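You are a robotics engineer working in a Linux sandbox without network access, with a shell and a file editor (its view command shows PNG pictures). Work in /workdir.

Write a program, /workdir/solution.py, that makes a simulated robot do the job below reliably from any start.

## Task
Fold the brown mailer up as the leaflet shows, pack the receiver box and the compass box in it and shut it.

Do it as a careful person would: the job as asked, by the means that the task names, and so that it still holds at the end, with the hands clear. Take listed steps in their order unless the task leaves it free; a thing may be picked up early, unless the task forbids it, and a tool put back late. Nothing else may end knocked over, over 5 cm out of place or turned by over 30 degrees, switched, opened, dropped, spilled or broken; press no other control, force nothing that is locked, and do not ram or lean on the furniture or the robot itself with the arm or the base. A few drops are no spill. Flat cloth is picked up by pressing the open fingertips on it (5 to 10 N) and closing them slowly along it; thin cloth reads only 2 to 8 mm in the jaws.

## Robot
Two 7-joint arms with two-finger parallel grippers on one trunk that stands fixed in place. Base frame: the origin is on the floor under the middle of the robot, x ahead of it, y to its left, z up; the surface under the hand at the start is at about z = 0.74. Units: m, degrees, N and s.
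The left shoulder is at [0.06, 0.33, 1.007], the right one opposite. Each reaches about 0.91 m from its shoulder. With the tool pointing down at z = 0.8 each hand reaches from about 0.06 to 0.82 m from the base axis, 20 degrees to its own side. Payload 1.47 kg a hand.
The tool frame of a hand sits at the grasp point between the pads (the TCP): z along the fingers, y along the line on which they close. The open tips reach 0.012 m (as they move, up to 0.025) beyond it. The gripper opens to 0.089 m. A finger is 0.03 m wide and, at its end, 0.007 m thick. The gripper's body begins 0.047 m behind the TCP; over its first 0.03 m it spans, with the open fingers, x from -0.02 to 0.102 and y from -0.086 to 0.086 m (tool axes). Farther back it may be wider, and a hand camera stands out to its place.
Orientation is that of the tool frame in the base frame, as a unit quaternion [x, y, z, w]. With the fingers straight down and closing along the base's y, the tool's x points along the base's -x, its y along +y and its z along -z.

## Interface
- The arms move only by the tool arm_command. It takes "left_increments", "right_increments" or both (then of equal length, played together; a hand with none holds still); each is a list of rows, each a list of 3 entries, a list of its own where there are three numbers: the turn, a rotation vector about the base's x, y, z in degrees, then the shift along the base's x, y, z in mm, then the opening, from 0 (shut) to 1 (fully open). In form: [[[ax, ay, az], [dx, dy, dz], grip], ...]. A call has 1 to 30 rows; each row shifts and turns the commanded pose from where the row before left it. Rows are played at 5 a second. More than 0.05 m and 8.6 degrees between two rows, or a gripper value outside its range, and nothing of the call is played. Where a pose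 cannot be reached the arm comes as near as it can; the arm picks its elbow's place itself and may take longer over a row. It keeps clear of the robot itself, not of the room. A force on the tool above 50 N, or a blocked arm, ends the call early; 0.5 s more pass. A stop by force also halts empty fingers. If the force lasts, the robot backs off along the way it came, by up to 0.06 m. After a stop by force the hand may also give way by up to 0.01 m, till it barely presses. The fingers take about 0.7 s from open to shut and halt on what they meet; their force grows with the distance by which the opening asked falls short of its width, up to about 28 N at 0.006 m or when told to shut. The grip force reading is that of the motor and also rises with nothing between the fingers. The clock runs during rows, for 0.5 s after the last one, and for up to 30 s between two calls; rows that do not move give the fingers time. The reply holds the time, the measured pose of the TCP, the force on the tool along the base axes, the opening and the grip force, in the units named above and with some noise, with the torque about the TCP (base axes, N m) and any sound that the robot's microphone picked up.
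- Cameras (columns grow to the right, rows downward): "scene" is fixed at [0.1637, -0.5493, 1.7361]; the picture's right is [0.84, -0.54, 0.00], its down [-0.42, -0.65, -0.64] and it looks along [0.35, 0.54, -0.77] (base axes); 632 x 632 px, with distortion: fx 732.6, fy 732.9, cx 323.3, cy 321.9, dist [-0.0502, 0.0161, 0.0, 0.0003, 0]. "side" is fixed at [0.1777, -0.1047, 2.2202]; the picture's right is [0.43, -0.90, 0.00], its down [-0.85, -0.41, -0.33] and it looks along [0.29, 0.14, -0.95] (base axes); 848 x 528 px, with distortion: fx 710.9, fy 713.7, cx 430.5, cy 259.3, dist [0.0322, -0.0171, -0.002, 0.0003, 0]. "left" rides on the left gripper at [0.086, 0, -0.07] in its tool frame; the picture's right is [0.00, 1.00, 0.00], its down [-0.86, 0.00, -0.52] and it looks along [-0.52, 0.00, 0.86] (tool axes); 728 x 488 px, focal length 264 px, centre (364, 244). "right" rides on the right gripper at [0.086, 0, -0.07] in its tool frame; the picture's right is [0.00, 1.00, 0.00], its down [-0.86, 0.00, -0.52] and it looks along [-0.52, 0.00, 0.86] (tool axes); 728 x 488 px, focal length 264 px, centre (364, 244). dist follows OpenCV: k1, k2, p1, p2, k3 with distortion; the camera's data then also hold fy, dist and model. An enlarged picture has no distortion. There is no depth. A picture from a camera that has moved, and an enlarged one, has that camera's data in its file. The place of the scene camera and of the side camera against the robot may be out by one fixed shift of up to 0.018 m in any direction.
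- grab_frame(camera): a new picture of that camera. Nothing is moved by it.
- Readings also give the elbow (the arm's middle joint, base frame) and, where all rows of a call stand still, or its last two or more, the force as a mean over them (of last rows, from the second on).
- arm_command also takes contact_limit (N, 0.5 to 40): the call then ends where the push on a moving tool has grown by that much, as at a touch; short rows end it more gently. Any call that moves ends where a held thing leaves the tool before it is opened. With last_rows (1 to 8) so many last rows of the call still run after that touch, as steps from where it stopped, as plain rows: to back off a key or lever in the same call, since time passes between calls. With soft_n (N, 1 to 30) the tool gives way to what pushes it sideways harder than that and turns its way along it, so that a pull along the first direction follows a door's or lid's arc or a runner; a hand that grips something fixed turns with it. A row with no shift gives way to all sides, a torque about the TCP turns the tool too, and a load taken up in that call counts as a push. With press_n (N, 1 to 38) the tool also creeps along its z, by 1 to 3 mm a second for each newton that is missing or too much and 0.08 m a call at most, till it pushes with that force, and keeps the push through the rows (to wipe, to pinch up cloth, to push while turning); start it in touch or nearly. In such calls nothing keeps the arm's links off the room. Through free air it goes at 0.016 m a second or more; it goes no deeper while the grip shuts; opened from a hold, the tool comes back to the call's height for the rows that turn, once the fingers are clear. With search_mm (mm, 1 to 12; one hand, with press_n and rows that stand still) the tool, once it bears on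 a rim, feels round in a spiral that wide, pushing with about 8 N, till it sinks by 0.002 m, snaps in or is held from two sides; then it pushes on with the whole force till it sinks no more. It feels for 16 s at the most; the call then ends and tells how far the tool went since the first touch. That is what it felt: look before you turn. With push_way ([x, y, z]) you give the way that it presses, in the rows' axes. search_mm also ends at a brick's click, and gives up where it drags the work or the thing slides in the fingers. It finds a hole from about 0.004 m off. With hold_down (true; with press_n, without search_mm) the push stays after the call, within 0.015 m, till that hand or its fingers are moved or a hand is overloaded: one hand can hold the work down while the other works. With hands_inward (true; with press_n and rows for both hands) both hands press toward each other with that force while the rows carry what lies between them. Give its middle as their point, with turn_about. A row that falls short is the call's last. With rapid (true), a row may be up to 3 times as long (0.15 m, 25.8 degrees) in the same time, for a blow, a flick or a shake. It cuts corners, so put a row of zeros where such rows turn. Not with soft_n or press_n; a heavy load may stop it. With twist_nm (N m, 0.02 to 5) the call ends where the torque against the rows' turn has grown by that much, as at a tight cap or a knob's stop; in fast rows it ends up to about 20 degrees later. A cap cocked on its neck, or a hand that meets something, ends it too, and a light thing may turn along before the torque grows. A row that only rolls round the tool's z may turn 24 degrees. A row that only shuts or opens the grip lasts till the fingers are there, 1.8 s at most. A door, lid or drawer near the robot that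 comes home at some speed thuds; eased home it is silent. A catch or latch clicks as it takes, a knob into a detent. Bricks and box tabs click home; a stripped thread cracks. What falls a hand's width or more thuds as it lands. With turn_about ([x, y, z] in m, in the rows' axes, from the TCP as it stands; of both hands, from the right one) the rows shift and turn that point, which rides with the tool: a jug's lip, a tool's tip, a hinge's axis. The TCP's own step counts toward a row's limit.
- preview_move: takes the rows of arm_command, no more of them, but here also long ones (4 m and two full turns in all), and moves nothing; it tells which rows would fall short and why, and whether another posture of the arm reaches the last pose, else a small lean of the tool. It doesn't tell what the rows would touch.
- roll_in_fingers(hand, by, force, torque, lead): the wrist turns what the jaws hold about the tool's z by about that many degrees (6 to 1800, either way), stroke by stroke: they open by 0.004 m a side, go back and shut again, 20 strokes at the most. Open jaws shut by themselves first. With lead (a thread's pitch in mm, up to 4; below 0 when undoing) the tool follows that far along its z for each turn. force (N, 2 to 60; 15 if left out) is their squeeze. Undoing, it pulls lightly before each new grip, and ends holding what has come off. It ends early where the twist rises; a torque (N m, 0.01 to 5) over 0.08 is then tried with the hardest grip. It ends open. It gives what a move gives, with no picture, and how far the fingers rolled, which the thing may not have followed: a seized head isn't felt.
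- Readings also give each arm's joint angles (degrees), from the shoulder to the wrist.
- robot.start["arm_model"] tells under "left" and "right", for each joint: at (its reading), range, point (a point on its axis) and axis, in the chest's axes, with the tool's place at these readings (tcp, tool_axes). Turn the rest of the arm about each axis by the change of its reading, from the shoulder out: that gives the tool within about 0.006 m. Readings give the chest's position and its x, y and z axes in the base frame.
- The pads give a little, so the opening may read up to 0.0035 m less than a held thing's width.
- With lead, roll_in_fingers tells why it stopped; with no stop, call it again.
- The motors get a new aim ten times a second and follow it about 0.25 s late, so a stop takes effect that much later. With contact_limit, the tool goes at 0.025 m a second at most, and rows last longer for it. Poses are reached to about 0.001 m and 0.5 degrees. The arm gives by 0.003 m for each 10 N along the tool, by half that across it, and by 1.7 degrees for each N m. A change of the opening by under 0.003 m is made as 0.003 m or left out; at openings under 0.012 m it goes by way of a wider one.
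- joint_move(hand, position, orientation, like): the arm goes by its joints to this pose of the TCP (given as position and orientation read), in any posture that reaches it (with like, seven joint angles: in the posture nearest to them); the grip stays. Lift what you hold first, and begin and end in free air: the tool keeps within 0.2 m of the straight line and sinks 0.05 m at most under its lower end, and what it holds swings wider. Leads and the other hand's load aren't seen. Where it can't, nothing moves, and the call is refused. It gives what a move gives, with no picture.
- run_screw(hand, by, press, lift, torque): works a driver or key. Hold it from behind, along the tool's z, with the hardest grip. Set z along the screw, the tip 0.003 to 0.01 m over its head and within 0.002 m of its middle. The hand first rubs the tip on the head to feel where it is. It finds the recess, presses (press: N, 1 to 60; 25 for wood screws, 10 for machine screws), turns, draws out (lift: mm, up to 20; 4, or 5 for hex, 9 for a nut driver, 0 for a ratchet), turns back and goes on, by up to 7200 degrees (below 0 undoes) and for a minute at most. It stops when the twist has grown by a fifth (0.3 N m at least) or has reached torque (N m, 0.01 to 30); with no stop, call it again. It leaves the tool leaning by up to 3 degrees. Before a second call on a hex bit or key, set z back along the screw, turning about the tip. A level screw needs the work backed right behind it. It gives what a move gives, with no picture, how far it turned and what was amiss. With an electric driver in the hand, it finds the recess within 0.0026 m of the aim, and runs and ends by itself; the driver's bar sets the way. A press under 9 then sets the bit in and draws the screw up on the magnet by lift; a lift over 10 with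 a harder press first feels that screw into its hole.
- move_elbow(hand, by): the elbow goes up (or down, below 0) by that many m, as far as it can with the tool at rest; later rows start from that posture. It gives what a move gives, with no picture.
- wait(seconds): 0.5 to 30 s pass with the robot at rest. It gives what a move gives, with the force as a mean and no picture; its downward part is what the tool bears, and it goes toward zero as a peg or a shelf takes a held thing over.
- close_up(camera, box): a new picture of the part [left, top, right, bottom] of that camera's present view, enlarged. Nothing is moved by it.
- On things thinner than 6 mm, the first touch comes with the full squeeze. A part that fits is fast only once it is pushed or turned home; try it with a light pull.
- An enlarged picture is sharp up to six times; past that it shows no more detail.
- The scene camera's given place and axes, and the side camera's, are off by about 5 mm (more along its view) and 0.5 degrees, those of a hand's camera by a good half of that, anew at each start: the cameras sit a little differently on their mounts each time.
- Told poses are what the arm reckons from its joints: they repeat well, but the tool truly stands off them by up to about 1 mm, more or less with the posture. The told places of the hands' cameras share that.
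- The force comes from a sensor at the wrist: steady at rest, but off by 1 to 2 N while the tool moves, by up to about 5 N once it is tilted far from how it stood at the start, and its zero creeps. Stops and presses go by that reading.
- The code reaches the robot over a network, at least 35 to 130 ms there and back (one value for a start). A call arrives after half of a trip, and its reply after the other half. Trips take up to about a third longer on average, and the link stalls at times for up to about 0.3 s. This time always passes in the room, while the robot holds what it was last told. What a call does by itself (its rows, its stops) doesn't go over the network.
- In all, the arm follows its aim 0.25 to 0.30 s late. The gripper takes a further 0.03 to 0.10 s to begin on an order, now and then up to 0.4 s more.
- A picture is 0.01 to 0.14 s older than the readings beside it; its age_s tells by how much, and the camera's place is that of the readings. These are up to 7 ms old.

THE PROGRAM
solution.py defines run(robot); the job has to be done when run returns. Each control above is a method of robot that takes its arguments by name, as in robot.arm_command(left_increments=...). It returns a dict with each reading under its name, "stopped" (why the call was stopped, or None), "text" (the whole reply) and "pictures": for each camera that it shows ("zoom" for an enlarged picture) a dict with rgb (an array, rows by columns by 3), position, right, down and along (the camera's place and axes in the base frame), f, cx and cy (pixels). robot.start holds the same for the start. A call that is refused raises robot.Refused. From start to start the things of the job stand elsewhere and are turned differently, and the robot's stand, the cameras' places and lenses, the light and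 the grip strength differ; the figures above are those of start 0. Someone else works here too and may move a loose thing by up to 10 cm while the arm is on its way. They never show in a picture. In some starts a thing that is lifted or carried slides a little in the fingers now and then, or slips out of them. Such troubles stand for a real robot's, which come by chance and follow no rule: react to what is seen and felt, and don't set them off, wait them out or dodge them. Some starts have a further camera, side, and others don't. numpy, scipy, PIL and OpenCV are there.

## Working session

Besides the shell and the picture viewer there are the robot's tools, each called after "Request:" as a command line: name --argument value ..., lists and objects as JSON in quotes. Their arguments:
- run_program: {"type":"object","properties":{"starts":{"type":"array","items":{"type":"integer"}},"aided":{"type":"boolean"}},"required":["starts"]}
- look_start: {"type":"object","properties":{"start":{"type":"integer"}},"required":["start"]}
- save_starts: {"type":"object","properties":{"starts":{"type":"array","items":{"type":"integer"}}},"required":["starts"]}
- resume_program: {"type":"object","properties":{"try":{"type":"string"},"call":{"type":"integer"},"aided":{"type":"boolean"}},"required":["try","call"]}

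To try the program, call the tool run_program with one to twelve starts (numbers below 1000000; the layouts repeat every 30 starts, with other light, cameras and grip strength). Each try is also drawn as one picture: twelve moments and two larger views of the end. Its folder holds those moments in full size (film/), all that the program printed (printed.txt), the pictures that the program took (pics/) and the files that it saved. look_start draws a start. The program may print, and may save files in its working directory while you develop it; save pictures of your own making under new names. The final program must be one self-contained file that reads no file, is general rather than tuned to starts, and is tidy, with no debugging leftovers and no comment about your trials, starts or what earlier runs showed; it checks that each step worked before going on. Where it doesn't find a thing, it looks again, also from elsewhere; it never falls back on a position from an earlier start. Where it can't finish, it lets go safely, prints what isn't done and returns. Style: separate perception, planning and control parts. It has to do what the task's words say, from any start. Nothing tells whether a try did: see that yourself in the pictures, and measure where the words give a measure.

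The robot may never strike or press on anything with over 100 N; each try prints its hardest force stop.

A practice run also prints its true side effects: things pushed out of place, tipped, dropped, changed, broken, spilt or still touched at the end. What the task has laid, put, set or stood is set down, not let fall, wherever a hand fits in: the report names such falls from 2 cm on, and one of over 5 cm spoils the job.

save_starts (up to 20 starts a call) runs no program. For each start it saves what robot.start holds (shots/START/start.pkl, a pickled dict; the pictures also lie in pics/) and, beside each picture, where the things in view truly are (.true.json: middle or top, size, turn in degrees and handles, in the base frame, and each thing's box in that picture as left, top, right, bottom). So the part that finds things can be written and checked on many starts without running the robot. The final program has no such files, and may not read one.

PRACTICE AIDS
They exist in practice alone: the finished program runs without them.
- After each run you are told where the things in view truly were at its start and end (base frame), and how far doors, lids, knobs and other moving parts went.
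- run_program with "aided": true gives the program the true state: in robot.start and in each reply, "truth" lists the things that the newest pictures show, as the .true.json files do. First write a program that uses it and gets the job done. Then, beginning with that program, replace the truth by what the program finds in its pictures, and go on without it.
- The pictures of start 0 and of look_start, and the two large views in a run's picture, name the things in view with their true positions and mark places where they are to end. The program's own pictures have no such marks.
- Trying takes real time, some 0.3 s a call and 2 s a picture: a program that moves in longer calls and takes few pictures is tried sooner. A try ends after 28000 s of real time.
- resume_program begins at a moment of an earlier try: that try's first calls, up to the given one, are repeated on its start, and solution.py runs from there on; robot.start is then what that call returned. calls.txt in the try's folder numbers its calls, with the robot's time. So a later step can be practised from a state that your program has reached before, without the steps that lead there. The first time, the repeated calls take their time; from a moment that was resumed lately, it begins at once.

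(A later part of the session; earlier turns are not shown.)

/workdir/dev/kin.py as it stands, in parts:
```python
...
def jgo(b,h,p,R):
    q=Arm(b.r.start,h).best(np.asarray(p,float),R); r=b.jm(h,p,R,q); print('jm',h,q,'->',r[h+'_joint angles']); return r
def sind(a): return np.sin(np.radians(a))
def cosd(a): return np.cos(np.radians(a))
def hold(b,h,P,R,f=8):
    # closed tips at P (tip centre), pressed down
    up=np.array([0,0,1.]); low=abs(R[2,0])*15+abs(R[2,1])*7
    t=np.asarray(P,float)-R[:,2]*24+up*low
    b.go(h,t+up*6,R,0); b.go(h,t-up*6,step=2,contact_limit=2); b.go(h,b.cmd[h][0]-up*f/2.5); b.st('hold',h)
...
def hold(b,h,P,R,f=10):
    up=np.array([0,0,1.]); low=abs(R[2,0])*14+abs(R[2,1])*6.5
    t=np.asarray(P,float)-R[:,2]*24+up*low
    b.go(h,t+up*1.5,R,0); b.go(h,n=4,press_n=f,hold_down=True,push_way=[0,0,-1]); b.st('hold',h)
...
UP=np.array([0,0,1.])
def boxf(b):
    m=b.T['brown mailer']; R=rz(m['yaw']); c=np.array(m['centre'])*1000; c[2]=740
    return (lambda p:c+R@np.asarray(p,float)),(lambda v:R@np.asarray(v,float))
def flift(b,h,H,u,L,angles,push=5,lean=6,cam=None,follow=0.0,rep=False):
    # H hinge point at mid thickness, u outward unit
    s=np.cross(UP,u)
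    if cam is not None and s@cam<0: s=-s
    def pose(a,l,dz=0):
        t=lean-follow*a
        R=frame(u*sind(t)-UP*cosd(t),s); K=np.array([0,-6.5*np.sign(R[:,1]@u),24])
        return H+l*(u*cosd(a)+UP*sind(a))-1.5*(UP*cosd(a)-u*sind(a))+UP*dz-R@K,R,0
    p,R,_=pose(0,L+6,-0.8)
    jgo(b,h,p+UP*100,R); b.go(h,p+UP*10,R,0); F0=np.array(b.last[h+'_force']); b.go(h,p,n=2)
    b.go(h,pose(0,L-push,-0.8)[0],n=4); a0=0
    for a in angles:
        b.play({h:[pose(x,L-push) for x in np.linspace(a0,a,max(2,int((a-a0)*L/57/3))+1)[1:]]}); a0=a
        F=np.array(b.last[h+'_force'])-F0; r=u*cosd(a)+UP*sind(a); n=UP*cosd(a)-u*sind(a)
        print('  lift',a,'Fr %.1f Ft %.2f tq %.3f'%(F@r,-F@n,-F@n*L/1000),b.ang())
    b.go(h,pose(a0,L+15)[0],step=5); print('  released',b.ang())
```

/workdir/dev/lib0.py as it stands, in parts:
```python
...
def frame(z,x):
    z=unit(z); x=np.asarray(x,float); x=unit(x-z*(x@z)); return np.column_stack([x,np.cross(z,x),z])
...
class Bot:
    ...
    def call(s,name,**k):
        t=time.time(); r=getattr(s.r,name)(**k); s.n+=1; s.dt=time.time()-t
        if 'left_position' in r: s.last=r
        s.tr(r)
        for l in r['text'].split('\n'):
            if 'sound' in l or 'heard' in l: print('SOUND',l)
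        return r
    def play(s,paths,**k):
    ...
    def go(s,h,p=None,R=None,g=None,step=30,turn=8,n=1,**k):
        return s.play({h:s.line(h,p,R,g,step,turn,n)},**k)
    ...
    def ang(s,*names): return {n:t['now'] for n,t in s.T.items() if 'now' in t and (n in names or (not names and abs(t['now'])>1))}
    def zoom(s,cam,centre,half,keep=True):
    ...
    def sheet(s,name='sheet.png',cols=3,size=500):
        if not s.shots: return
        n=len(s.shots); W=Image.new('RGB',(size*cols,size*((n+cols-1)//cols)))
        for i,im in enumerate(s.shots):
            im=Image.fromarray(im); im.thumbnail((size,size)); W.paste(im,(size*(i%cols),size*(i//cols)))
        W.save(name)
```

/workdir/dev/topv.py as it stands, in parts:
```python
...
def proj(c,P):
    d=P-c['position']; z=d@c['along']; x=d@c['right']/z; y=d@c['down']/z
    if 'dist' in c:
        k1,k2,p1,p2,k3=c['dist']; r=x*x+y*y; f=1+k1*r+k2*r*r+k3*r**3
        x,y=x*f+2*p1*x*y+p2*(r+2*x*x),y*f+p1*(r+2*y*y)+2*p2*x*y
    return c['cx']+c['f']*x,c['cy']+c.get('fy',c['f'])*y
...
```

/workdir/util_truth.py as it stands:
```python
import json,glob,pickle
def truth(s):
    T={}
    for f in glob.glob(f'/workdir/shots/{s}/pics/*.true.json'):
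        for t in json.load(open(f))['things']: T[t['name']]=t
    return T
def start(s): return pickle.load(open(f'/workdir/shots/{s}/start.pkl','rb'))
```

Request:
resume_program --try "runs/018_start4" --call 40 --aided true

```text
start 4: the program ran to its end; ended at 148 s after 40 calls; force stops 0; side effects: dx mailer is still touched; dx mailer front is still touched; picture: runs/020_start4/film.png
truly, at the start (base frame, m): brown mailer middle [0.495, 0.07, 0.741], turned 0.0 degrees; receiver box middle [0.524, 0.414, 0.748], turned -170.0 degrees; brown mailer inside top [0.495, 0.074, 0.743], turned 0.0 degrees; compass box middle [0.507, -0.2, 0.748], turned 0.0 degrees; brown mailer front wall middle [0.495, -0.016, 0.741], turned to 0.0 degrees (shut 90.0, open 0.0); brown mailer left front ear middle [0.38, -0.015, 0.741], turned to -0.0 degrees (shut 90.0, open 0.0); brown mailer right front ear middle [0.61, -0.014, 0.741], turned to -0.0 degrees (shut 90.0, open 0.0); brown mailer left outer wall middle [0.372, 0.07, 0.741], turned to -0.0 degrees (shut 90.0, open 0.0); brown mailer left lid wing middle [0.391, 0.241, 0.741], turned to 0.0 degrees (shut 90.0, open 0.0); brown mailer left wall top middle [0.339, 0.07, 0.741], turned to -0.0 degrees (shut 90.0, open 0.0); brown mailer left back ear middle [0.38, 0.155, 0.741], turned to 0.0 degrees (shut 90.0, open 0.0); brown mailer lid middle [0.495, 0.241, 0.741], turned to -0.0 degrees (shut 90.0, open 0.0); brown mailer back wall middle [0.495, 0.156, 0.741], turned to -0.0 degrees (shut 90.0, open 0.0); brown mailer left inner wall middle [0.307, 0.07, 0.741], turned to -0.0 degrees (shut 90.0, open 0.0); brown mailer right outer wall middle [0.618, 0.07, 0.741], turned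 to -0.0 degrees (shut 90.0, open 0.0); brown mailer tuck flap middle [0.495, 0.321, 0.741], turned to -0.0 degrees (shut 90.0, open 0.0)
truly, at the end (base frame, m): brown mailer middle [0.501, 0.071, 0.741], turned 1.0 degrees; receiver box middle [0.524, 0.414, 0.748], turned -170.0 degrees; brown mailer inside top [0.501, 0.075, 0.743], turned 1.0 degrees; compass box middle [0.507, -0.2, 0.748], turned 0.0 degrees; brown mailer front wall middle [0.502, 0.019, 0.77], turned to 97.9 degrees (shut 90.0, open 0.0); brown mailer back wall middle [0.499, 0.158, 0.741], turned to 0.0 degrees (shut 90.0, open 0.0); brown mailer right front ear middle [0.616, 0.019, 0.77], turned to -2.5 degrees (shut 90.0, open 0.0); brown mailer left front ear middle [0.387, 0.016, 0.77], turned to -2.5 degrees (shut 90.0, open 0.0); brown mailer left outer wall middle [0.378, 0.07, 0.742], turned to 0.0 degrees (shut 90.0, open 0.0); brown mailer right outer wall middle [0.624, 0.073, 0.742], turned to 0.0 degrees (shut 90.0, open 0.0); brown mailer left back ear middle [0.385, 0.154, 0.742], turned to 0.0 degrees (shut 90.0, open 0.0); brown mailer right back ear middle [0.614, 0.158, 0.742], turned to 0.0 degrees (shut 90.0, open 0.0); brown mailer left wall top middle [0.345, 0.069, 0.742], turned to -0.0 degrees (shut 90.0, open 0.0); brown mailer right wall top middle [0.657, 0.074, 0.742], turned to -0.0 degrees (shut 90.0, open 0.0); brown mailer lid middle [0.498, 0.242, 0.742], turned to -0.0 degrees (shut 90.0, open 0.0); brown mailer left inner wall middle [0.313, 0.069, 0.742], turned to -0.0 degrees (shut 90.0, open 0.0)
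truly, parts that move: brown mailer front wall turns from 90 (shut) to 0 (open) degrees: 0 at the start, 0 to 142.2 on the way, 97.9 at the end; brown mailer left front ear turns from 90 (shut) to 0 (open) degrees: -0 at the start, -15.6 to -0 on the way, -2.5 at the end; brown mailer right front ear turns from 90 (shut) to 0 (open) degrees: -0 at the start, -15.6 to -0 on the way, -2.5 at the end; brown mailer left outer wall turns from 90 (shut) to 0 (open) degrees: -0 at the start, -0 to -0 on the way, 0 at the end; brown mailer left lid wing turns from 90 (shut) to 0 (open) degrees: 0 at the start, 0 to 0 on the way, 0 at the end; brown mailer left wall top turns from 90 (shut) to 0 (open) degrees: -0 at the start, -0 to -0 on the way, -0 at the end; brown mailer left back ear turns from 90 (shut) to 0 (open) degrees: 0 at the start, 0 to 0 on the way, 0 at the end; brown mailer lid turns from 90 (shut) to 0 (open) degrees: -0 at the start, -0 to -0 on the way, -0 at the end
[-5.9, 7.5, 26.8] {'front wall': 20.0}
jm right [ 22.4  15.    1.7 125.9  35.5  35.6  84.5] -> [22.9, 15.1, 1.3, 125.8, 35.7, 35.5, 84.3]
fold 45 Fr 2.5 Ft 3.61 {'front wall': 36.4} box [500.  72. 741.] hold [-6.0, 6.5, 27.9]
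  back 20 Fr -0.1 Ft 0.19 {'front wall': 21.5} box [500.  72. 741.] hold [-5.5, 6.5, 27.7]
fold 60 Fr 1.6 Ft 4.98 {'front wall': 54.2} box [500.  72. 741.] hold [-5.6, 6.4, 27.8]
  back 20 Fr -0.2 Ft 0.25 {'front wall': 26.1} box [500.  72. 741.] hold [-5.3, 6.2, 27.5]
fold 75 Fr -0.0 Ft 5.79 {'front wall': 67.6} box [500.  72. 741.] hold [-4.9, 6.1, 27.3]
  back 20 Fr -0.2 Ft 0.03 {'front wall': 33.5} box [500.  72. 741.] hold [-4.8, 5.8, 27.4]
fold 90 Fr -2.7 Ft 4.80 {'front wall': 86.9} box [500.  72. 741.] hold [-4.9, 6.0, 27.5]
  back 35 Fr 0.0 Ft 0.00 {'front wall': 44.2} box [500.  72. 741.] hold [-4.6, 5.6, 27.3]
fold 105 Fr -2.3 Ft 4.24 {'front wall': 104.1} box [500.  72. 741.] hold [-4.6, 5.6, 27.1]
  back 50 Fr -0.3 Ft 0.12 {'front wall': 53.9} box [500.  72. 741.] hold [-4.4, 5.6, 27.0]
fold 120 Fr -2.6 Ft 4.05 {'front wall': 118.3} box [500.  72. 741.] hold [-4.1, 5.6, 26.9]
  back 65 Fr -0.2 Ft 0.67 {'front wall': 64.3} box [500.  72. 741.] hold [-4.0, 5.3, 27.1]
fold 135 Fr -2.1 Ft 3.46 {'front wall': 132.7} box [500.  72. 741.] hold [-3.7, 5.1, 26.8]
  back 80 Fr -0.4 Ft 1.09 {'front wall': 80.7} box [500.  72. 741.] hold [-3.8, 5.0, 26.8]
fold 150 Fr -4.5 Ft 9.51 {'front wall': 142.2, 'right front ear': -15.6, 'left front ear': -15.6} box [500.  72. 741.] hold [-3.9, 5.4, 26.7]
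  back 95 Fr -0.6 Ft 1.25 {'front wall': 97.9, 'right front ear': -2.5, 'left front ear': -2.5} box [501.  72. 741.] hold [-4.0, 5.6, 26.9]
{'front wall': 97.9, 'right front ear': -2.5, 'left front ear': -2.5}
```

```bash
cd /workdir; cat > dev/e1.py <<'EOF'
def run(robot):
    b=Bot(robot)
    W,V=boxf(b)
    h='right'; u=V([0,-1,0]); H=W([0,-56.5,1.5]); L=58.7
    def pose(a):
        lean=np.interp(a,[20,60,130,170],[22,35,35,20]); d=np.interp(a,[20,40],[6,15])
        R=frame(-u*sind(lean)-UP*cosd(lean),u)
        r=u*cosd(a)+UP*sind(a); n=UP*cosd(a)-u*sind(a)
        if a<90-lean: p=H+r*L-n*1.5-R@[-16,0,20-d]
        elif a<180-lean: p=H+r*(L-d)-n*5.5-R@[-12,0,20]
        else: p=H+r*(L-d)-n*5.5-R@[-12,0,20]+UP*max(0,24*sind(a-180+lean))
        return p,R,0
    def arc(a0,a): b.play({h:[pose(x) for x in np.linspace(a0,a,int(abs(a-a0)/4)+2)]})
    arc(95,50); b.go(h,n=2); F0=np.array(b.last[h+'_force']); print('rest',b.ang())
    p,R=b.pose('left'); b.go('left',p+UP*20); RL=frame(V([0,-sind(40),-cosd(40)]),V([0,1,0])); b.go('left',p+UP*20+V([0,45,0]),RL); hold(b,'left',W([0,42,3]),RL,12)
    def rep(tag,a):
        b.go(h,n=2)
        F=np.array(b.last[h+'_force'])-F0; r=u*cosd(a)+UP*sind(a); n=UP*cosd(a)-u*sind(a)
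        print(tag,a,'Fr %.1f Ft %.2f'%(F@r,-F@n),b.ang())
    arc(50,120); rep('fold',120); b.call('wait',seconds=30); rep('30 s',120); arc(120,50); rep('rest',50)
    for a in (150,160,170,178):
        arc(50,a); rep('fold',a)
        if a==170: b.zoom('scene',W([0,-20,30]),130)
        arc(a,50); rep('  rest',50)
    b.call('wait',seconds=30); rep('30 s',50)
    a0=50
    for a in (95,105,115,125,135,125,115,105,95): arc(a0,a); a0=a; rep('   curve',a)
    arc(95,50); rep('  rest',50)
    b.zoom('scene',W([0,-20,30]),130)
    b.sheet(cols=2)
EOF
cat dev/lib0.py dev/kin.py dev/e1.py > solution.py; tail -3 runs/020_start4/calls.txt
```

```text
78 127.7 s grab_frame
79 127.8 s close_up
80 148.3 s wait
```

Request:
resume_program --try "runs/020_start4" --call 77 --aided true

```text
start 4: the program ran to its end; ended at 303 s after 57 calls; force stops 0; side effects: dx mailer is still touched; picture: runs/021_start4/film.png
truly, at the start (base frame, m): brown mailer middle [0.495, 0.07, 0.741], turned 0.0 degrees; receiver box middle [0.524, 0.414, 0.748], turned -170.0 degrees; brown mailer inside top [0.495, 0.074, 0.743], turned 0.0 degrees; compass box middle [0.507, -0.2, 0.748], turned 0.0 degrees; brown mailer front wall middle [0.495, -0.016, 0.741], turned to 0.0 degrees (shut 90.0, open 0.0); brown mailer left front ear middle [0.38, -0.015, 0.741], turned to -0.0 degrees (shut 90.0, open 0.0); brown mailer right front ear middle [0.61, -0.014, 0.741], turned to -0.0 degrees (shut 90.0, open 0.0); brown mailer left outer wall middle [0.372, 0.07, 0.741], turned to -0.0 degrees (shut 90.0, open 0.0); brown mailer left lid wing middle [0.391, 0.241, 0.741], turned to 0.0 degrees (shut 90.0, open 0.0); brown mailer left wall top middle [0.339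, 0.07, 0.741], turned to -0.0 degrees (shut 90.0, open 0.0); brown mailer left back ear middle [0.38, 0.155, 0.741], turned to 0.0 degrees (shut 90.0, open 0.0); brown mailer lid middle [0.495, 0.241, 0.741], turned to -0.0 degrees (shut 90.0, open 0.0); brown mailer back wall middle [0.495, 0.156, 0.741], turned to -0.0 degrees (shut 90.0, open 0.0); brown mailer left inner wall middle [0.307, 0.07, 0.741], turned to -0.0 degrees (shut 90.0, open 0.0); brown mailer right outer wall middle [0.618, 0.07, 0.741], turned to -0.0 degrees (shut 90.0, open 0.0); brown mailer tuck flap middle [0.495, 0.321, 0.741], turned to -0.0 degrees (shut 90.0, open 0.0)
truly, at the end (base frame, m): brown mailer middle [0.506, 0.079, 0.741], turned 2.0 degrees; receiver box middle [0.524, 0.414, 0.748], turned -170.0 degrees; brown mailer inside top [0.505, 0.083, 0.743], turned 2.0 degrees; compass box middle [0.507, -0.2, 0.748], turned 0.0 degrees; brown mailer back wall middle [0.502, 0.165, 0.742], turned to 0.0 degrees (shut 90.0, open 0.0); brown mailer front wall middle [0.508, 0.024, 0.771], turned to 92.4 degrees (shut 90.0, open 0.0); brown mailer left front ear middle [0.398, 0.005, 0.77], turned to -34.9 degrees (shut 90.0, open 0.0); brown mailer left back ear middle [0.387, 0.159, 0.742], turned to 0.0 degrees (shut 90.0, open 0.0); brown mailer lid middle [0.498, 0.249, 0.742], turned to -0.0 degrees (shut 90.0, open 0.0); brown mailer right back ear middle [0.617, 0.168, 0.742], turned to 0.2 degrees (shut 90.0, open 0.0); brown mailer right front ear middle [0.619, 0.014, 0.77], turned to -34.9 degrees (shut 90.0, open 0.0); brown mailer left outer wall middle [0.383, 0.074, 0.742], turned to 0.8 degrees (shut 90.0, open 0.0); brown mailer right outer wall middle [0.628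, 0.084, 0.742], turned to 0.2 degrees (shut 90.0, open 0.0); brown mailer left lid wing middle [0.395, 0.245, 0.742], turned to -0.0 degrees (shut 90.0, open 0.0); brown mailer left wall top middle [0.35, 0.072, 0.742], turned to -0.0 degrees (shut 90.0, open 0.0); brown mailer right lid wing middle [0.602, 0.254, 0.742], turned to 0.1 degrees (shut 90.0, open 0.0)
truly, parts that move: brown mailer front wall turns from 90 (shut) to 0 (open) degrees: 0 at the start, 0 to 158.5 on the way, 92.4 at the end; brown mailer left front ear turns from 90 (shut) to 0 (open) degrees: -0 at the start, -69.9 to -0 on the way, -34.9 at the end; brown mailer right front ear turns from 90 (shut) to 0 (open) degrees: -0 at the start, -69.9 to -0 on the way, -34.9 at the end; brown mailer left outer wall turns from 90 (shut) to 0 (open) degrees: -0 at the start, -0 to 0.9 on the way, 0.8 at the end; brown mailer left lid wing turns from 90 (shut) to 0 (open) degrees: 0 at the start, 0 to 0 on the way, -0 at the end; brown mailer left wall top turns from 90 (shut) to 0 (open) degrees: -0 at the start, -0 to -0 on the way, -0 at the end; brown mailer left back ear turns from 90 (shut) to 0 (open) degrees: 0 at the start, 0 to 0.1 on the way, 0 at the end; brown mailer lid turns from 90 (shut) to 0 (open) degrees: -0 at the start, -0.1 to -0 on the way, -0 at the end
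rest {'front wall': 79.8, 'right front ear': -2.5, 'left front ear': -2.5}
[6] hold | l p[495.8 127.7 770.6] e[0. 0. 0.] F[-0.8 -0.5 10.4] o0.0
fold 120 Fr -1.1 Ft 2.35 {'front wall': 121.3, 'right front ear': -2.5, 'left front ear': -2.5}
30 s 120 Fr -1.0 Ft 1.65 {'front wall': 120.6, 'right front ear': -2.4, 'left front ear': -2.4}
rest 50 Fr -0.2 Ft 0.27 {'front wall': 79.8, 'right front ear': -2.4, 'left front ear': -2.4}
fold 150 Fr -0.8 Ft 9.00 {'front wall': 142.2, 'right front ear': -16.0, 'left front ear': -16.0}
  rest 50 Fr -0.2 Ft 0.27 {'front wall': 82.2, 'right front ear': -3.6, 'left front ear': -3.6}
fold 160 Fr -3.6 Ft 11.41 {'front wall': 146.2, 'right front ear': -26.4, 'left front ear': -26.4}
  rest 50 Fr -0.2 Ft 0.41 {'front wall': 85.0, 'right front ear': -10.0, 'left front ear': -10.0}
fold 170 Fr -5.7 Ft 11.16 {'front wall': 152.3, 'right front ear': -48.3, 'left front ear': -48.3}
  rest 50 Fr -0.1 Ft 0.21 {'front wall': 88.8, 'right front ear': -23.3, 'left front ear': -23.3}
fold 178 Fr -7.9 Ft 9.98 {'front wall': 158.5, 'right front ear': -69.9, 'left front ear': -69.9}
  rest 50 Fr -0.1 Ft 0.20 {'front wall': 92.4, 'right front ear': -35.0, 'left front ear': -35.0}
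30 s 50 Fr 0.1 Ft 0.44 {'front wall': 92.3, 'right front ear': -35.0, 'left front ear': -35.0}
   curve 95 Fr -0.2 Ft 0.48 {'front wall': 92.3, 'right front ear': -35.0, 'left front ear': -35.0}
   curve 105 Fr -0.7 Ft 0.84 {'front wall': 95.9, 'right front ear': -35.0, 'left front ear': -35.0}
   curve 115 Fr -0.3 Ft 1.09 {'front wall': 106.1, 'right front ear': -35.0, 'left front ear': -35.0}
   curve 125 Fr -0.9 Ft 1.45 {'front wall': 117.2, 'right front ear': -35.0, 'left front ear': -35.0}
   curve 135 Fr 0.2 Ft 1.77 {'front wall': 127.6, 'right front ear': -35.0, 'left front ear': -35.0}
   curve 125 Fr -0.5 Ft 1.53 {'front wall': 117.0, 'right front ear': -35.0, 'left front ear': -35.0}
   curve 115 Fr -0.9 Ft 1.36 {'front wall': 106.3, 'right front ear': -35.0, 'left front ear': -35.0}
   curve 105 Fr -0.2 Ft 1.00 {'front wall': 95.8, 'right front ear': -35.0, 'left front ear': -35.0}
   curve 95 Fr -0.0 Ft 0.40 {'front wall': 92.4, 'right front ear': -35.0, 'left front ear': -35.0}
  rest 50 Fr 0.1 Ft 0.30 {'front wall': 92.4, 'right front ear': -34.9, 'left front ear': -34.9}
```

```bash
cd /workdir; cat dev/topv.py; cat runs/003_start0/pics/002_zoom.json; ls runs/*/pics | grep -c zoom; python3 - <<'EOF'
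from util_truth import *
import numpy as np
np.set_printoptions(precision=4,suppress=True)
s=start(4)
print({k:(v if k not in('pictures','text','arm_model') else None) for k,v in s.items()}.keys())
for h in ('left','right'):
    m=s['arm_model'][h]
    print(h,{k:np.round(v,4).tolist() for k,v in m.items()} )
print({k:(v if k!='rgb' else v.shape) for k,v in s['pictures']['scene'].items()})
EOF
```

```text
import sys; sys.path.insert(0,'/workdir')
from util_truth import *
import numpy as np,cv2
def proj(c,P):
    d=P-c['position']; z=d@c['along']; x=d@c['right']/z; y=d@c['down']/z
    if 'dist' in c:
        k1,k2,p1,p2,k3=c['dist']; r=x*x+y*y; f=1+k1*r+k2*r*r+k3*r**3
        x,y=x*f+2*p1*x*y+p2*(r+2*x*x),y*f+p1*(r+2*y*y)+2*p2*x*y
    return c['cx']+c['f']*x,c['cy']+c.get('fy',c['f'])*y
def top(c,res=0.0035):
    xs=np.arange(1.05,0.2,-res); ys=np.arange(0.65,-0.65,-res); X,Y=np.meshgrid(xs,ys,indexing='ij')
    u,v=proj(c,np.dstack([X,Y,X*0+0.741])); im=cv2.remap(c['rgb'],u.astype('f4'),v.astype('f4'),cv2.INTER_LINEAR)
    for x in (0.3,0.5,0.7,0.9): cv2.line(im,(0,int((1.05-x)/res)),(12,int((1.05-x)/res)),(255,0,0),1)
    cv2.line(im,(int(.65/res),len(xs)-12),(int(.65/res),len(xs)),(255,0,0),1)
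    return im
if __name__=='__main__':
    ims=[]
    for s in range(30):
        im=top(start(s)['pictures']['side']); cv2.putText(im,str(s),(15,20),0,0.7,(255,0,0),2); ims.append(im)
    cv2.imwrite('pics/tops.png',np.vstack([np.hstack(ims[i:i+5]) for i in range(0,30,5)])[...,::-1])
{"position": [0.1777, -0.1047, 2.2202], "right": [0.4315, -0.9021, 0.0], "down": [-0.8529, -0.4079, -0.3259], "along": [0.294, 0.1406, -0.9454], "f": 1719.3, "cx": 244.3, "cy": 597.0, "age_s": 0.075}114
dict_keys(['stopped', 'text', 'time', 'left_position', 'left_orientation', 'left_force', 'left_moment', 'left_opening', 'left_grasp_force', 'left_joint angles', 'left_elbow', 'right_position', 'right_orientation', 'right_force', 'right_moment', 'right_opening', 'right_grasp_force', 'right_joint angles', 'right_elbow', 'chest position', 'chest axes', 'pictures', 'arm_model'])Traceback (most recent call last):
  File "<stdin>", line 8, in <module>
    return _wrapfunc(a, 'round', decimals=decimals, out=out)
    return _wrapit(obj, method, *args, **kwds)
    result = getattr(arr, method)(*args, **kwds)
numpy._core._exceptions._UFuncOutputCastingError: Cannot cast ufunc 'multiply' output from dtype('float64') to dtype('bool') with casting rule 'same_kind'
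```

```bash
cd /workdir; cat > dev/e1.py <<'EOF'
import pickle
def run(robot):
    b=Bot(robot)
    W,V=boxf(b); out=[]
    print(b.r.start['arm_model'])
    for h,c,cam in (('left',[-140,0],[0,1,0]),('left',[-70,190],[0,1,0]),('left',[-50,-70],[0,1,0])):
        x=V(cam); R=frame(-UP*cosd(31.2)+x*sind(31.2),x); C=W([c[0],c[1],330]); p=C-R@[86,0,-70]
        jgo(b,h,p,R); b.go(h,n=2)
        out.append(b.call('close_up',camera=h,box=[364-130,244-87,364+130,244+87])['pictures']['zoom'])
    pickle.dump((out,b.T['brown mailer']),open('o.pkl','wb'))
EOF
cat dev/lib0.py dev/kin.py dev/e1.py > solution.py
```

```text
(no output)
```

Request:
run_program --starts '[5]' --aided true

```text
start 5: the program ran to its end; ended at 12 s after 9 calls; force stops 0; side effects: none; picture: runs/022_start5/film.png
truly, at the start (base frame, m): brown mailer middle [0.442, 0.07, 0.741], turned -89.0 degrees; receiver box middle [0.543, 0.367, 0.748], turned -84.0 degrees; brown mailer inside top [0.446, 0.07, 0.743], turned -89.0 degrees; compass box middle [0.54, -0.197, 0.748], turned -132.0 degrees; brown mailer right inner wall middle [0.444, -0.118, 0.741], turned to 0.0 degrees (shut 90.0, open 0.0); brown mailer right wall top middle [0.444, -0.086, 0.741], turned to 0.0 degrees (shut 90.0, open 0.0); brown mailer right outer wall middle [0.443, -0.053, 0.741], turned to -0.0 degrees (shut 90.0, open 0.0); brown mailer right front ear middle [0.359, -0.046, 0.741], turned to -0.0 degrees (shut 90.0, open 0.0); brown mailer right back ear middle [0.528, -0.044, 0.741], turned to 0.0 degrees (shut 90.0, open 0.0); brown mailer left inner wall middle [0.44, 0.258, 0.741], turned to 0.0 degrees (shut 90.0, open 0.0); brown mailer left wall top middle [0.44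, 0.226, 0.741], turned to 0.0 degrees (shut 90.0, open 0.0); brown mailer left front ear middle [0.356, 0.184, 0.741], turned to -0.0 degrees (shut 90.0, open 0.0); brown mailer left outer wall middle [0.441, 0.193, 0.741], turned to -0.0 degrees (shut 90.0, open 0.0); brown mailer right lid wing middle [0.614, -0.032, 0.741], turned to 0.0 degrees (shut 90.0, open 0.0); brown mailer left back ear middle [0.525, 0.186, 0.741], turned to 0.0 degrees (shut 90.0, open 0.0); brown mailer front wall middle [0.356, 0.069, 0.741], turned to 0.0 degrees (shut 90.0, open 0.0)
truly, at the end (base frame, m): brown mailer middle [0.442, 0.07, 0.741], turned -89.0 degrees; receiver box middle [0.543, 0.367, 0.748], turned -84.0 degrees; brown mailer inside top [0.446, 0.07, 0.743], turned -89.0 degrees; compass box middle [0.54, -0.197, 0.748], turned -132.0 degrees; brown mailer front wall middle [0.356, 0.069, 0.741], turned to 0.0 degrees (shut 90.0, open 0.0); brown mailer left front ear middle [0.356, 0.184, 0.741], turned to -0.0 degrees (shut 90.0, open 0.0); brown mailer left outer wall middle [0.441, 0.193, 0.741], turned to -0.0 degrees (shut 90.0, open 0.0); brown mailer left wall top middle [0.44, 0.226, 0.741], turned to 0.0 degrees (shut 90.0, open 0.0); brown mailer right front ear middle [0.359, -0.046, 0.741], turned to -0.0 degrees (shut 90.0, open 0.0); brown mailer left inner wall middle [0.44, 0.258, 0.741], turned to 0.0 degrees (shut 90.0, open 0.0); brown mailer right inner wall middle [0.444, -0.118, 0.741], turned to 0.0 degrees (shut 90.0, open 0.0); brown mailer back wall middle [0.528, 0.071, 0.741], turned to -0.0 degrees (shut 90.0, open 0.0); brown mailer right wall top middle [0.444, -0.086, 0.741], turned to 0.0 degrees (shut 90.0, open 0.0); brown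 mailer left back ear middle [0.525, 0.186, 0.741], turned to 0.0 degrees (shut 90.0, open 0.0); brown mailer right outer wall middle [0.443, -0.053, 0.741], turned to -0.0 degrees (shut 90.0, open 0.0); brown mailer right back ear middle [0.528, -0.044, 0.741], turned to 0.0 degrees (shut 90.0, open 0.0)
truly, parts that move: brown mailer right inner wall turns from 90 (shut) to 0 (open) degrees: 0 at the start, 0 to 0 on the way, 0 at the end; brown mailer right wall top turns from 90 (shut) to 0 (open) degrees: 0 at the start, 0 to 0 on the way, 0 at the end; brown mailer right outer wall turns from 90 (shut) to 0 (open) degrees: -0 at the start, -0 to -0 on the way, -0 at the end; brown mailer right front ear turns from 90 (shut) to 0 (open) degrees: -0 at the start, -0 to -0 on the way, -0 at the end; brown mailer right back ear turns from 90 (shut) to 0 (open) degrees: 0 at the start, 0 to 0 on the way, 0 at the end; brown mailer left inner wall turns from 90 (shut) to 0 (open) degrees: 0 at the start, 0 to 0 on the way, 0 at the end; brown mailer left wall top turns from 90 (shut) to 0 (open) degrees: 0 at the start, 0 to 0 on the way, 0 at the end; brown mailer left front ear turns from 90 (shut) to 0 (open) degrees: -0 at the start, -0 to -0 on the way, -0 at the end
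{'left': {'at': [63.57, -37.72, -35.7, 124.06, -20.93, 88.22, -145.33], 'range': [[-175.0, 175.0], [-116.0, 118.0], [-175.0, 175.0], [-3.0, 181.0], [-175.0, 175.0], [-95.0, 178.0], [-175.0, 175.0]], 'point': [[0.06, 0.33, 0.0], [0.06, 0.33, 0.0], [-0.0198, 0.4905, 0.2318], [0.0227, 0.4739, 0.2579], [0.3219, 0.3008, 0.3194], [0.3219, 0.3008, 0.3194], [0.3844, 0.2576, 0.2224]], 'axis': [[0.0, 0.0, -1.0], [0.8955, 0.4451, 0.0], [0.2723, -0.5478, -0.791], [0.5217, 0.7748, -0.357], [-0.8223, 0.5682, 0.0315], [0.5685, 0.8227, 0.0001], [0.0003, -0.0003, 1.0]], 'slides': [False, False, False, False, False, False, False], 'tcp': [0.3844, 0.2577, 0.0726], 'tool_axes': [[-1.0, -0.0005, 0.0003], [-0.0005, 1.0, 0.0003], [-0.0003, 0.0003, -1.0]]}, 'right': {'at': [83.24, -19.61, -50.15, 117.72, -15.41, 75.66, -141.29], 'range': [[-175.0, 175.0], [-116.0, 118.0], [-175.0, 175.0], [-3.0, 181.0], [-175.0, 175.0], [-95.0, 178.0], [-175.0, 175.0]], 'point': [[0.06, -0.33, 0.0], [0.06, -0.33, 0.0], [0.0484, -0.4276, 0.276], [0.0922, -0.4009, 0.2873], [0.3785, -0.198, 0.2748], [0.3785, -0.198, 0.2748], [0.4378, -0.1505, 0.1778]], 'axis': [[0.0, 0.0, 1.0], [-0.9931, 0.1177, 0.0], [-0.0395, -0.3333, 0.942], [-0.5513, 0.7936, 0.2576], [0.7561, 0.6057, -0.2478], [-0.6252, 0.7805, 0.0002], [-0.0002, 0.0001, -1.0]], 'slides': [False, False, False, False, False, False, False], 'tcp': [0.4378, -0.1504, 0.028], 'tool_axes': [[-1.0, 0.0003, 0.0002], [0.0003, 1.0, 0.0001], [-0.0002, 0.0001, -1.0]]}}
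jm left [ 16.6 -41.1   7.6 163.2 -15.1  29.9  35.9] -> [16.4, -41.3, 7.8, 163.4, -14.6, 29.8, 35.3]
jm left [ 20.9   2.5   0.2 125.3 -27.1  25.3  43.9] -> [18.4, 2.6, 2.6, 125.3, -27.3, 25.2, 43.9]
jm left [ 37.1 -40.9  11.3 160.3 -23.8  40.9  63.5] -> [36.9, -41.2, 11.5, 160.5, -23.8, 40.7, 63.6]
```

```bash
cd /workdir; cat > /tmp/r.py <<'EOF'
import sys; sys.path.insert(0,'dev')
import pickle,numpy as np,cv2
from topv import proj
out,m=pickle.load(open('runs/022_start5/o.pkl','rb'))
a=np.radians(m['yaw']); c=np.array(m['centre'])
S=3; xs=np.arange(-240,30,1/S); ys=np.arange(290,-130,-1/S); X,Y=np.meshgrid(xs,ys)
P=np.dstack([c[0]+(X*np.cos(a)-Y*np.sin(a))/1000,c[1]+(X*np.sin(a)+Y*np.cos(a))/1000,X*0+0.743])
res=np.zeros(X.shape+(3,),np.uint8)
for i in (2,1,0):
    cam=out[i]; u,v=proj(cam,P); im=cv2.remap(cam['rgb'],u.astype('f4'),v.astype('f4'),cv2.INTER_LINEAR)
    ok=(u>0)&(u<727)&(v>0)&(v<486)
    if i==0: ok&=(abs(Y)<70)
    if i==1: ok&=(Y>70)
    res[ok]=im[ok]
for x in range(-240,30,20):
    for y in range(-120,290,20):
        p=(int((x+240)*S),int((290-y)*S)); cv2.drawMarker(res,p,(255,0,0),cv2.MARKER_CROSS,5)
    cv2.putText(res,str(x),(int((x+240)*S)-10,12),0,0.4,(255,255,0),1)
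for y in range(-120,290,20): cv2.putText(res,str(y),(2,int((290-y)*S)+4),0,0.4,(255,255,0),1)
cv2.imwrite('pics/outline.png',res[...,::-1])
EOF
python3 /tmp/r.py
```

```text
(no output)
```

View /workdir/pics/outline.png

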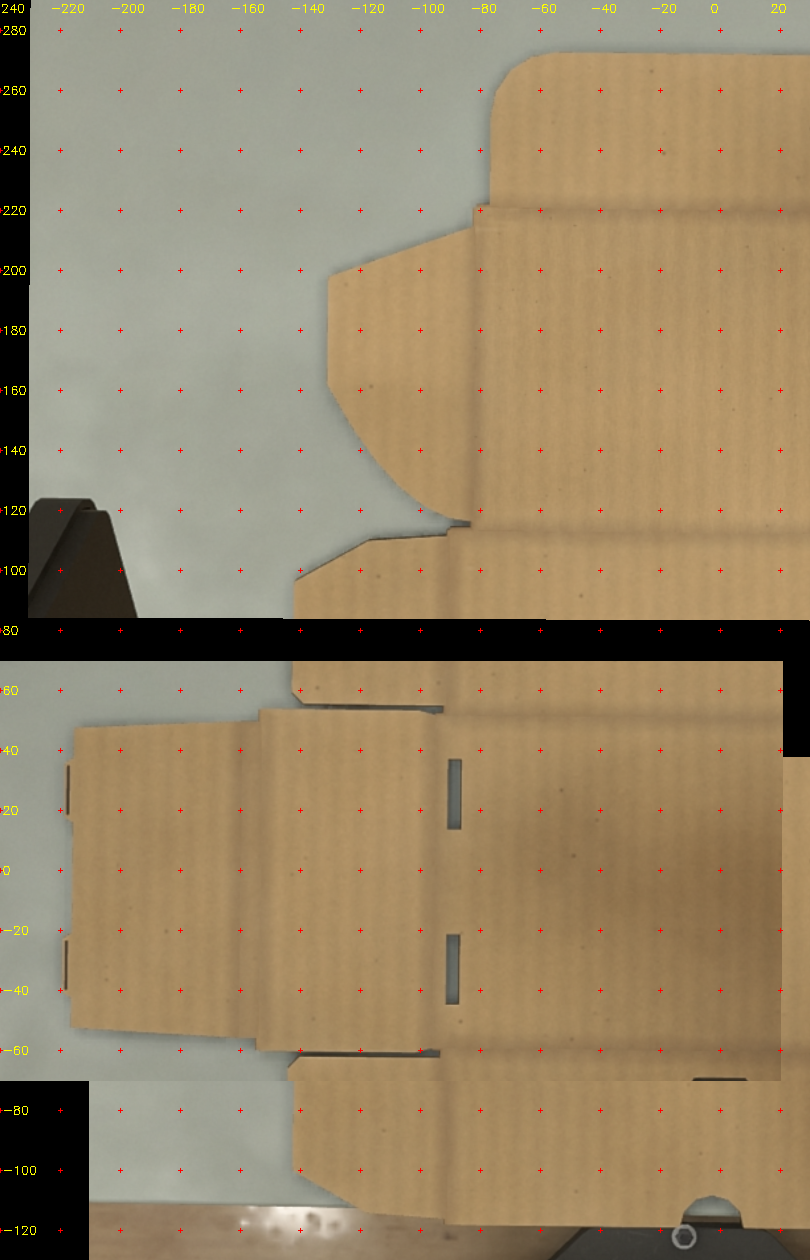

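```bash
mkdir -p /workdir/src; cd /workdir/src; cat > a_geometry.py <<'EOF'
"""Folds the brown mailer, packs the receiver box and the compass box, and shuts it.

Lengths are in mm, angles in degrees and forces in N. The mailer's own frame lies on the
table under the middle of its base: x along the long side, y toward the lid, z up.
"""
from collections import namedtuple

import cv2
import numpy as np
from scipy.optimize import least_squares
from scipy.spatial.transform import Rotation

# ======================================================================================
# Geometry
# ======================================================================================

X, Y, UP = np.eye(3)
HANDS = ("left", "right")
SIDE = {"left": -1, "right": 1}
OTHER = {"left": "right", "right": "left"}
TABLE = 740.0
JAW = 88.9

CARD = 3.0
HALF_LENGTH, HALF_WIDTH = 93.2, 56.5
WALL = 59.0
EAR_X, WING_X = 90.0, 82.0
WALL_TOP, INNER_WALL = 6.8, 55.0
LID, TUCK = 109.5, 52.0

Pose = namedtuple("Pose", "p R gap")


class Trouble(Exception):
    """A step has not worked."""


def sin(a):
    return np.sin(np.radians(a))


def cos(a):
    return np.cos(np.radians(a))


def vec(*v):
    return np.array(v, float)


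def unit(v):
    return np.asarray(v, float) / np.linalg.norm(v)


def wrap(a, period=360):
    return (a + period / 2) % period - period / 2


def turn(axis, angle):
    return Rotation.from_rotvec(unit(axis) * angle, degrees=True).as_matrix()


def turn_between(R0, R1):
    return Rotation.from_matrix(R1 @ R0.T).as_rotvec(degrees=True)


def steps(a, b, size):
    return np.linspace(a, b, int(np.ceil(abs(b - a) / size)) + 1)


def shifted(pose, by):
    return pose._replace(p=pose.p + by)


def swung(pose, point, axis, angle):
    """The pose turned about the line through point along axis."""
    R = turn(axis, angle)
    return Pose(point + R @ (pose.p - point), R @ pose.R, pose.gap)


def mirrored(pose, side):
    """A pose planned for the mailer's left side, for the given side."""
    if side < 0:
        return pose
    flip = np.diag([-1.0, 1, 1])
    return Pose(flip @ pose.p, flip @ pose.R @ np.diag([1.0, -1, 1]), pose.gap)


class Place:
    """Where a thing lies on the table and how it is turned."""

    def __init__(self, x, y, yaw):
        self.x, self.y, self.yaw = float(x), float(y), float(yaw)
        self.origin, self.R = vec(x, y, TABLE), turn(UP, yaw)

    def point(self, p):
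        return self.origin + np.asarray(p, float) @ self.R.T

    def local(self, p):
        return (np.asarray(p, float) - self.origin) @ self.R

    def pose(self, pose):
        return Pose(self.point(pose.p), self.R @ pose.R, pose.gap)

    def local_pose(self, pose):
        return Pose(self.local(pose.p), self.R.T @ pose.R, pose.gap)

    def moved(self, x, y, yaw=0.0):
        return Place(*self.point((x, y, 0))[:2], self.yaw + yaw)
EOF
cat > c_plan.py <<'EOF'


# ======================================================================================
# Planning: the arms' postures, and the fingers' paths in the mailer's frame
# ======================================================================================

class Kinematics:
    """One arm's joints."""

    def __init__(self, start, hand):
        model, chest = start["arm_model"][hand], np.array(start["chest position"]) * 1000
        frame = np.array(start["chest axes"]).T
        self.side, self.zero, self.range = SIDE[hand], np.array(model["at"]), np.array(model["range"])
        self.points = np.array(model["point"]) @ frame.T * 1000 + chest
        self.axes = np.array([frame @ unit(a) for a in model["axis"]])
        self.tcp = frame @ np.array(model["tcp"]) * 1000 + chest
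        self.tool = Rotation.from_matrix(frame @ np.array(model["tool_axes"]).T).as_matrix()

    def forward(self, q):
        """The tool's place and axes, and a point on each joint's axis with that axis."""
        turns = Rotation.from_rotvec(self.axes * np.radians(q - self.zero)[:, None]).as_matrix()
        R, t, points, axes = np.eye(3), np.zeros(3), np.empty((7, 3)), np.empty((7, 3))
        for i in range(7):
            points[i], axes[i] = R @ self.points[i] + t, R @ self.axes[i]
            R = R @ turns[i]
            t = points[i] - R @ self.points[i]
        return R @ self.tcp + t, R @ self.tool, points, axes

    def inverse(self, pose, q, relax=0):
        """Joint angles near q for the pose, or None. The first relax steps untwist the arm."""
        q = np.array(q, float)
        for step in range(relax + 15):
            p, R, points, axes = self.forward(q)
            error = np.r_[(pose.p - p) / 300, np.radians(turn_between(R, pose.R))]
            if step >= relax and np.linalg.norm(error) < 1e-3:
                return q
            J = np.vstack([np.cross(axes, p - points).T / 300, axes.T])
            inverse = J.T @ np.linalg.inv(J @ J.T + 1e-4 * np.eye(6))
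            dq = inverse @ error
            if step < relax:
                dq -= (np.eye(7) - inverse @ J) @ np.radians(q * vec(0, 0, 0.3, 0, 0.09, 0, 0.03))
            dq *= min(1, 0.4 / np.abs(dq).max())
            q = np.clip(q + np.degrees(dq), self.range[:, 0] + 2, self.range[:, 1] - 2)
        return None

    def strain(self, q):
        margin = np.minimum(q - self.range[:, 0], self.range[:, 1] - q)
        return abs(q[2]) + 0.3 * abs(q[4]) + 0.2 * abs(q[6]) + 4 * np.maximum(0, 25 - margin).sum()

    def posture(self, poses):
        """(strain, joint angles) of the easiest posture from which all the poses can be followed."""
        away = poses[0].p - self.points[0]
        bearing = np.degrees(np.arctan2(away[1], away[0])) * self.side
        best = np.inf, None
        for wrist in (0, -80, 80):
            for roll in (0, -120, 120):
                first = q = self.inverse(poses[0], (bearing, 20, 0, 80, wrist, 60, roll), relax=25)
                worst = 0
                for pose in poses:
                    q = None if q is None else self.inverse(pose, q)
                    worst = np.inf if q is None else max(worst, self.strain(q))
                if worst < best[0]:
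                    best = worst, first
        return best


def tip_depth(gap):
    """How far the fingertips reach beyond the TCP at this opening."""
    return np.sqrt(55 ** 2 - (gap / 2 - 9) ** 2) - 30.2


def aimed(wrist, camera):
    """Tool axes for the directions from the fingertips to the wrist and to the camera's side."""
    z = -unit(wrist)
    x = unit(camera - z * (camera @ z))
    return np.column_stack([x, np.cross(z, x), z])


def leaning(toward, angle):
    return UP * cos(angle) + unit(toward) * sin(angle)


def tips_at(point, R, gap=0.0, offset=(0, 0, 0)):
    """The pose that puts the middle of the fingertips, plus an offset in tool axes, at the point."""
    return Pose(point - R @ (vec(0, 0, tip_depth(gap)) + offset), R, gap)


def touching(point, normal, R):
    """The pose in which the shut fingertips, pushing along normal, touch a plane at the point."""
    corners = np.array([(x, y, -4) for x in (-12, 12) for y in (-6.5, 6.5)])
    n = R.T @ normal
    reach = corners @ n
    weights = np.exp((reach - reach.max()) / 2)
    corner = weights @ corners / weights.sum()
    return tips_at(point, R, 0.0, corner + n * (reach.max() - corner @ n + 4 * np.hypot(n[0], n[2])))


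def flap_axes(outward, angle):
    """Along a flap that is raised by angle, and the way it goes on."""
    return outward * cos(angle) + UP * sin(angle), UP * cos(angle) - outward * sin(angle)


def edge_lift(angle, radius, camera):
    """The fingers' flat side, leaning over the front wall's edge, carries that edge up by friction."""
    R = aimed(leaning(Y, 6), camera)
    along, ahead = flap_axes(-Y, angle)
    edge = vec(0, -HALF_WIDTH, CARD / 2) + along * radius - ahead * CARD / 2
    return tips_at(edge, R, 0.0, (0, 6.5 * np.sign(R[:, 1] @ Y), 0))


def flap_push(hinge, outward, length, angle, lean, depth):
    """The fingers' narrow side pushes a flap up: first on its edge, then on its face."""
    R = aimed(leaning(outward, lean), outward)
    along, ahead = flap_axes(outward, angle)
    if angle < 90 - lean:
        pose = tips_at(hinge + along * length - ahead * CARD / 2, R, 0.0, (-16, 0, -4 - depth))
    else:
        pose = tips_at(hinge + along * (length - depth) - ahead * (4 + CARD / 2), R, 0.0, (-12, 0, -4))
    floor = touching(UP, -UP, R).p[2]
    return shifted(pose, UP * max(0, floor - pose.p[2]))


def front_wall_push(angle):
    return flap_push(vec(0, -HALF_WIDTH, CARD / 2), -Y, WALL, angle,
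                     np.interp(angle, (20, 60), (22, 30)), np.interp(angle, (20, 40, 90, 120), (6, 20, 20, 12)))


def front_wall_pinch(x, lean, angle=90, gap=0.0):
    """The jaws astride the front wall, from the left; the wall stands at angle."""
    pose = tips_at(vec(x, -HALF_WIDTH, 30), aimed(leaning(-X, lean), X))._replace(gap=gap)
    return swung(pose, vec(0, -HALF_WIDTH, CARD / 2), X, 90 - angle)


def lid_push(angle):
    """The fingers lift the lid by its left wing and swing it and the back wall forward."""
    along, ahead = flap_axes(Y, angle)
    lean = np.interp(angle, (0, 60), (62, 62))
    wrist = -X * sin(lean) + cos(lean) * flap_axes(Y, np.interp(angle, (0, 60, 140), (90, 75, 80)))[0]
    R = aimed(wrist, UP)
    return R


def ear_push(end, angle, wall):
    """The fingertips fold in the left ear of the front wall (end -1) or the back wall (end 1)."""
    rise, inward = flap_axes(end * Y, wall)
    along, ahead = -X * cos(angle) + inward * sin(angle), X * sin(angle) + inward * cos(angle)
    R = aimed(leaning(-X, 50) - Y * (0.15 if end > 0 else 0), -Y)
    point = vec(-EAR_X, end * HALF_WIDTH, CARD / 2) + rise * 26 + along * 40 - ahead * CARD / 2
    return touching(point, ahead, R)
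EOF
cat > d_control.py <<'EOF'


# ======================================================================================
# Control
# ======================================================================================

class Arms:
    """Moves the hands through poses in the base frame and keeps the newest readings."""

    def __init__(self, robot):
        self.robot, self.reading = robot, robot.start
        self.aim = {hand: self.pose(hand) for hand in HANDS}
        self.model = {hand: Kinematics(robot.start, hand) for hand in HANDS}

    def pose(self, hand):
        r = self.reading
        return Pose(np.array(r[hand + "_position"]) * 1000,
                    Rotation.from_quat(r[hand + "_orientation"]).as_matrix(), r[hand + "_opening"] * 1000)

    def force(self, hand):
        return np.array(self.reading[hand + "_force"])

    def joints(self, hand):
        return np.array(self.reading[hand + "_joint angles"])

    def call(self, name, **arguments):
        try:
            self.reading = getattr(self.robot, name)(**arguments)
        except self.robot.Refused as refusal:
            raise Trouble(f"the robot refused {name}: {refusal}") from None
        return self.reading

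    def resume(self, hand):
        self.aim[hand] = self.pose(hand)._replace(gap=self.aim[hand].gap)

    def rows(self, paths, pace):
        """The paths cut into steps that are played together, none longer than pace."""
        last = dict(self.aim)
        for i in range(max(map(len, paths.values()))):
            goal = {hand: path[min(i, len(path) - 1)] for hand, path in paths.items()}
            turns = {hand: turn_between(last[hand].R, goal[hand].R) for hand in goal}
            count = max(int(np.ceil(max(np.linalg.norm(goal[hand].p - last[hand].p) / pace,
                                        np.linalg.norm(turns[hand]) / min(8, pace), 1e-6))) for hand in goal)
            for t in np.arange(1, count + 1) / count:
                yield {hand: Pose(last[hand].p + t * (goal[hand].p - last[hand].p),
                                  Rotation.from_rotvec(turns[hand] * t, degrees=True).as_matrix() @ last[hand].R,
                                  last[hand].gap + t * (goal[hand].gap - last[hand].gap)) for hand in goal}
            last.update(goal)

    def follow(self, paths, pace=25, settle=0, **options):
        """Plays the paths; tells whether they were played to their end."""
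        rows = list(self.rows(paths, pace))
        rows += rows[-1:] * settle
        for first in range(0, len(rows), 30):
            increments = {hand + "_increments": [] for hand in paths}
            for row in rows[first:first + 30]:
                for hand, pose in row.items():
                    old, self.aim[hand] = self.aim[hand], pose
                    increments[hand + "_increments"].append([
                        turn_between(old.R, pose.R).round(4).tolist(), (pose.p - old.p).round(3).tolist(),
                        float(np.clip(pose.gap / JAW, 0, 1))])
            reply = self.call("arm_command", **increments, **options)
            cut = bool(reply["stopped"]) or "out of reach" in reply["text"]
            if cut or "press_n" in options:
                for hand in paths:
                    self.resume(hand)
            if cut:
                return False
        return True

    def move(self, hand, *poses, **options):
        if not self.follow({hand: poses}, **options):
            raise Trouble(f"the {hand} hand was stopped: {self.reading['stopped'] or 'out of reach'}")

    def shift(self, hand, by, **options):
        self.move(hand, shifted(self.aim[hand], by), **options)

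    def grip(self, hand, gap):
        self.move(hand, self.aim[hand]._replace(gap=gap), settle=2)

    def rest_force(self, hand):
        self.move(hand, self.aim[hand], settle=2)
        return self.force(hand)

    def travel(self, hand, *poses):
        """Goes by the joints to the first pose, in a posture that suits all of them."""
        _, q = self.model[hand].posture(poses)
        if q is None:
            raise Trouble(f"the {hand} arm cannot reach")
        if abs(poses[0].gap - self.aim[hand].gap) > 1:
            self.grip(hand, poses[0].gap)
        self.call("joint_move", hand=hand, position=(poses[0].p / 1000).tolist(),
                  orientation=Rotation.from_matrix(poses[0].R).as_quat().tolist(), like=q.tolist())
        self.resume(hand)

    def hold_down(self, hand, pose, force):
        """Presses down at the pose and stays there while the other hand works."""
        self.move(hand, shifted(pose, UP * 20), shifted(pose, UP * 1.5))
        self.move(hand, self.aim[hand], settle=3, press_n=force, hold_down=True, push_way=[0, 0, -1])
EOF
```

```text
(no output)
```

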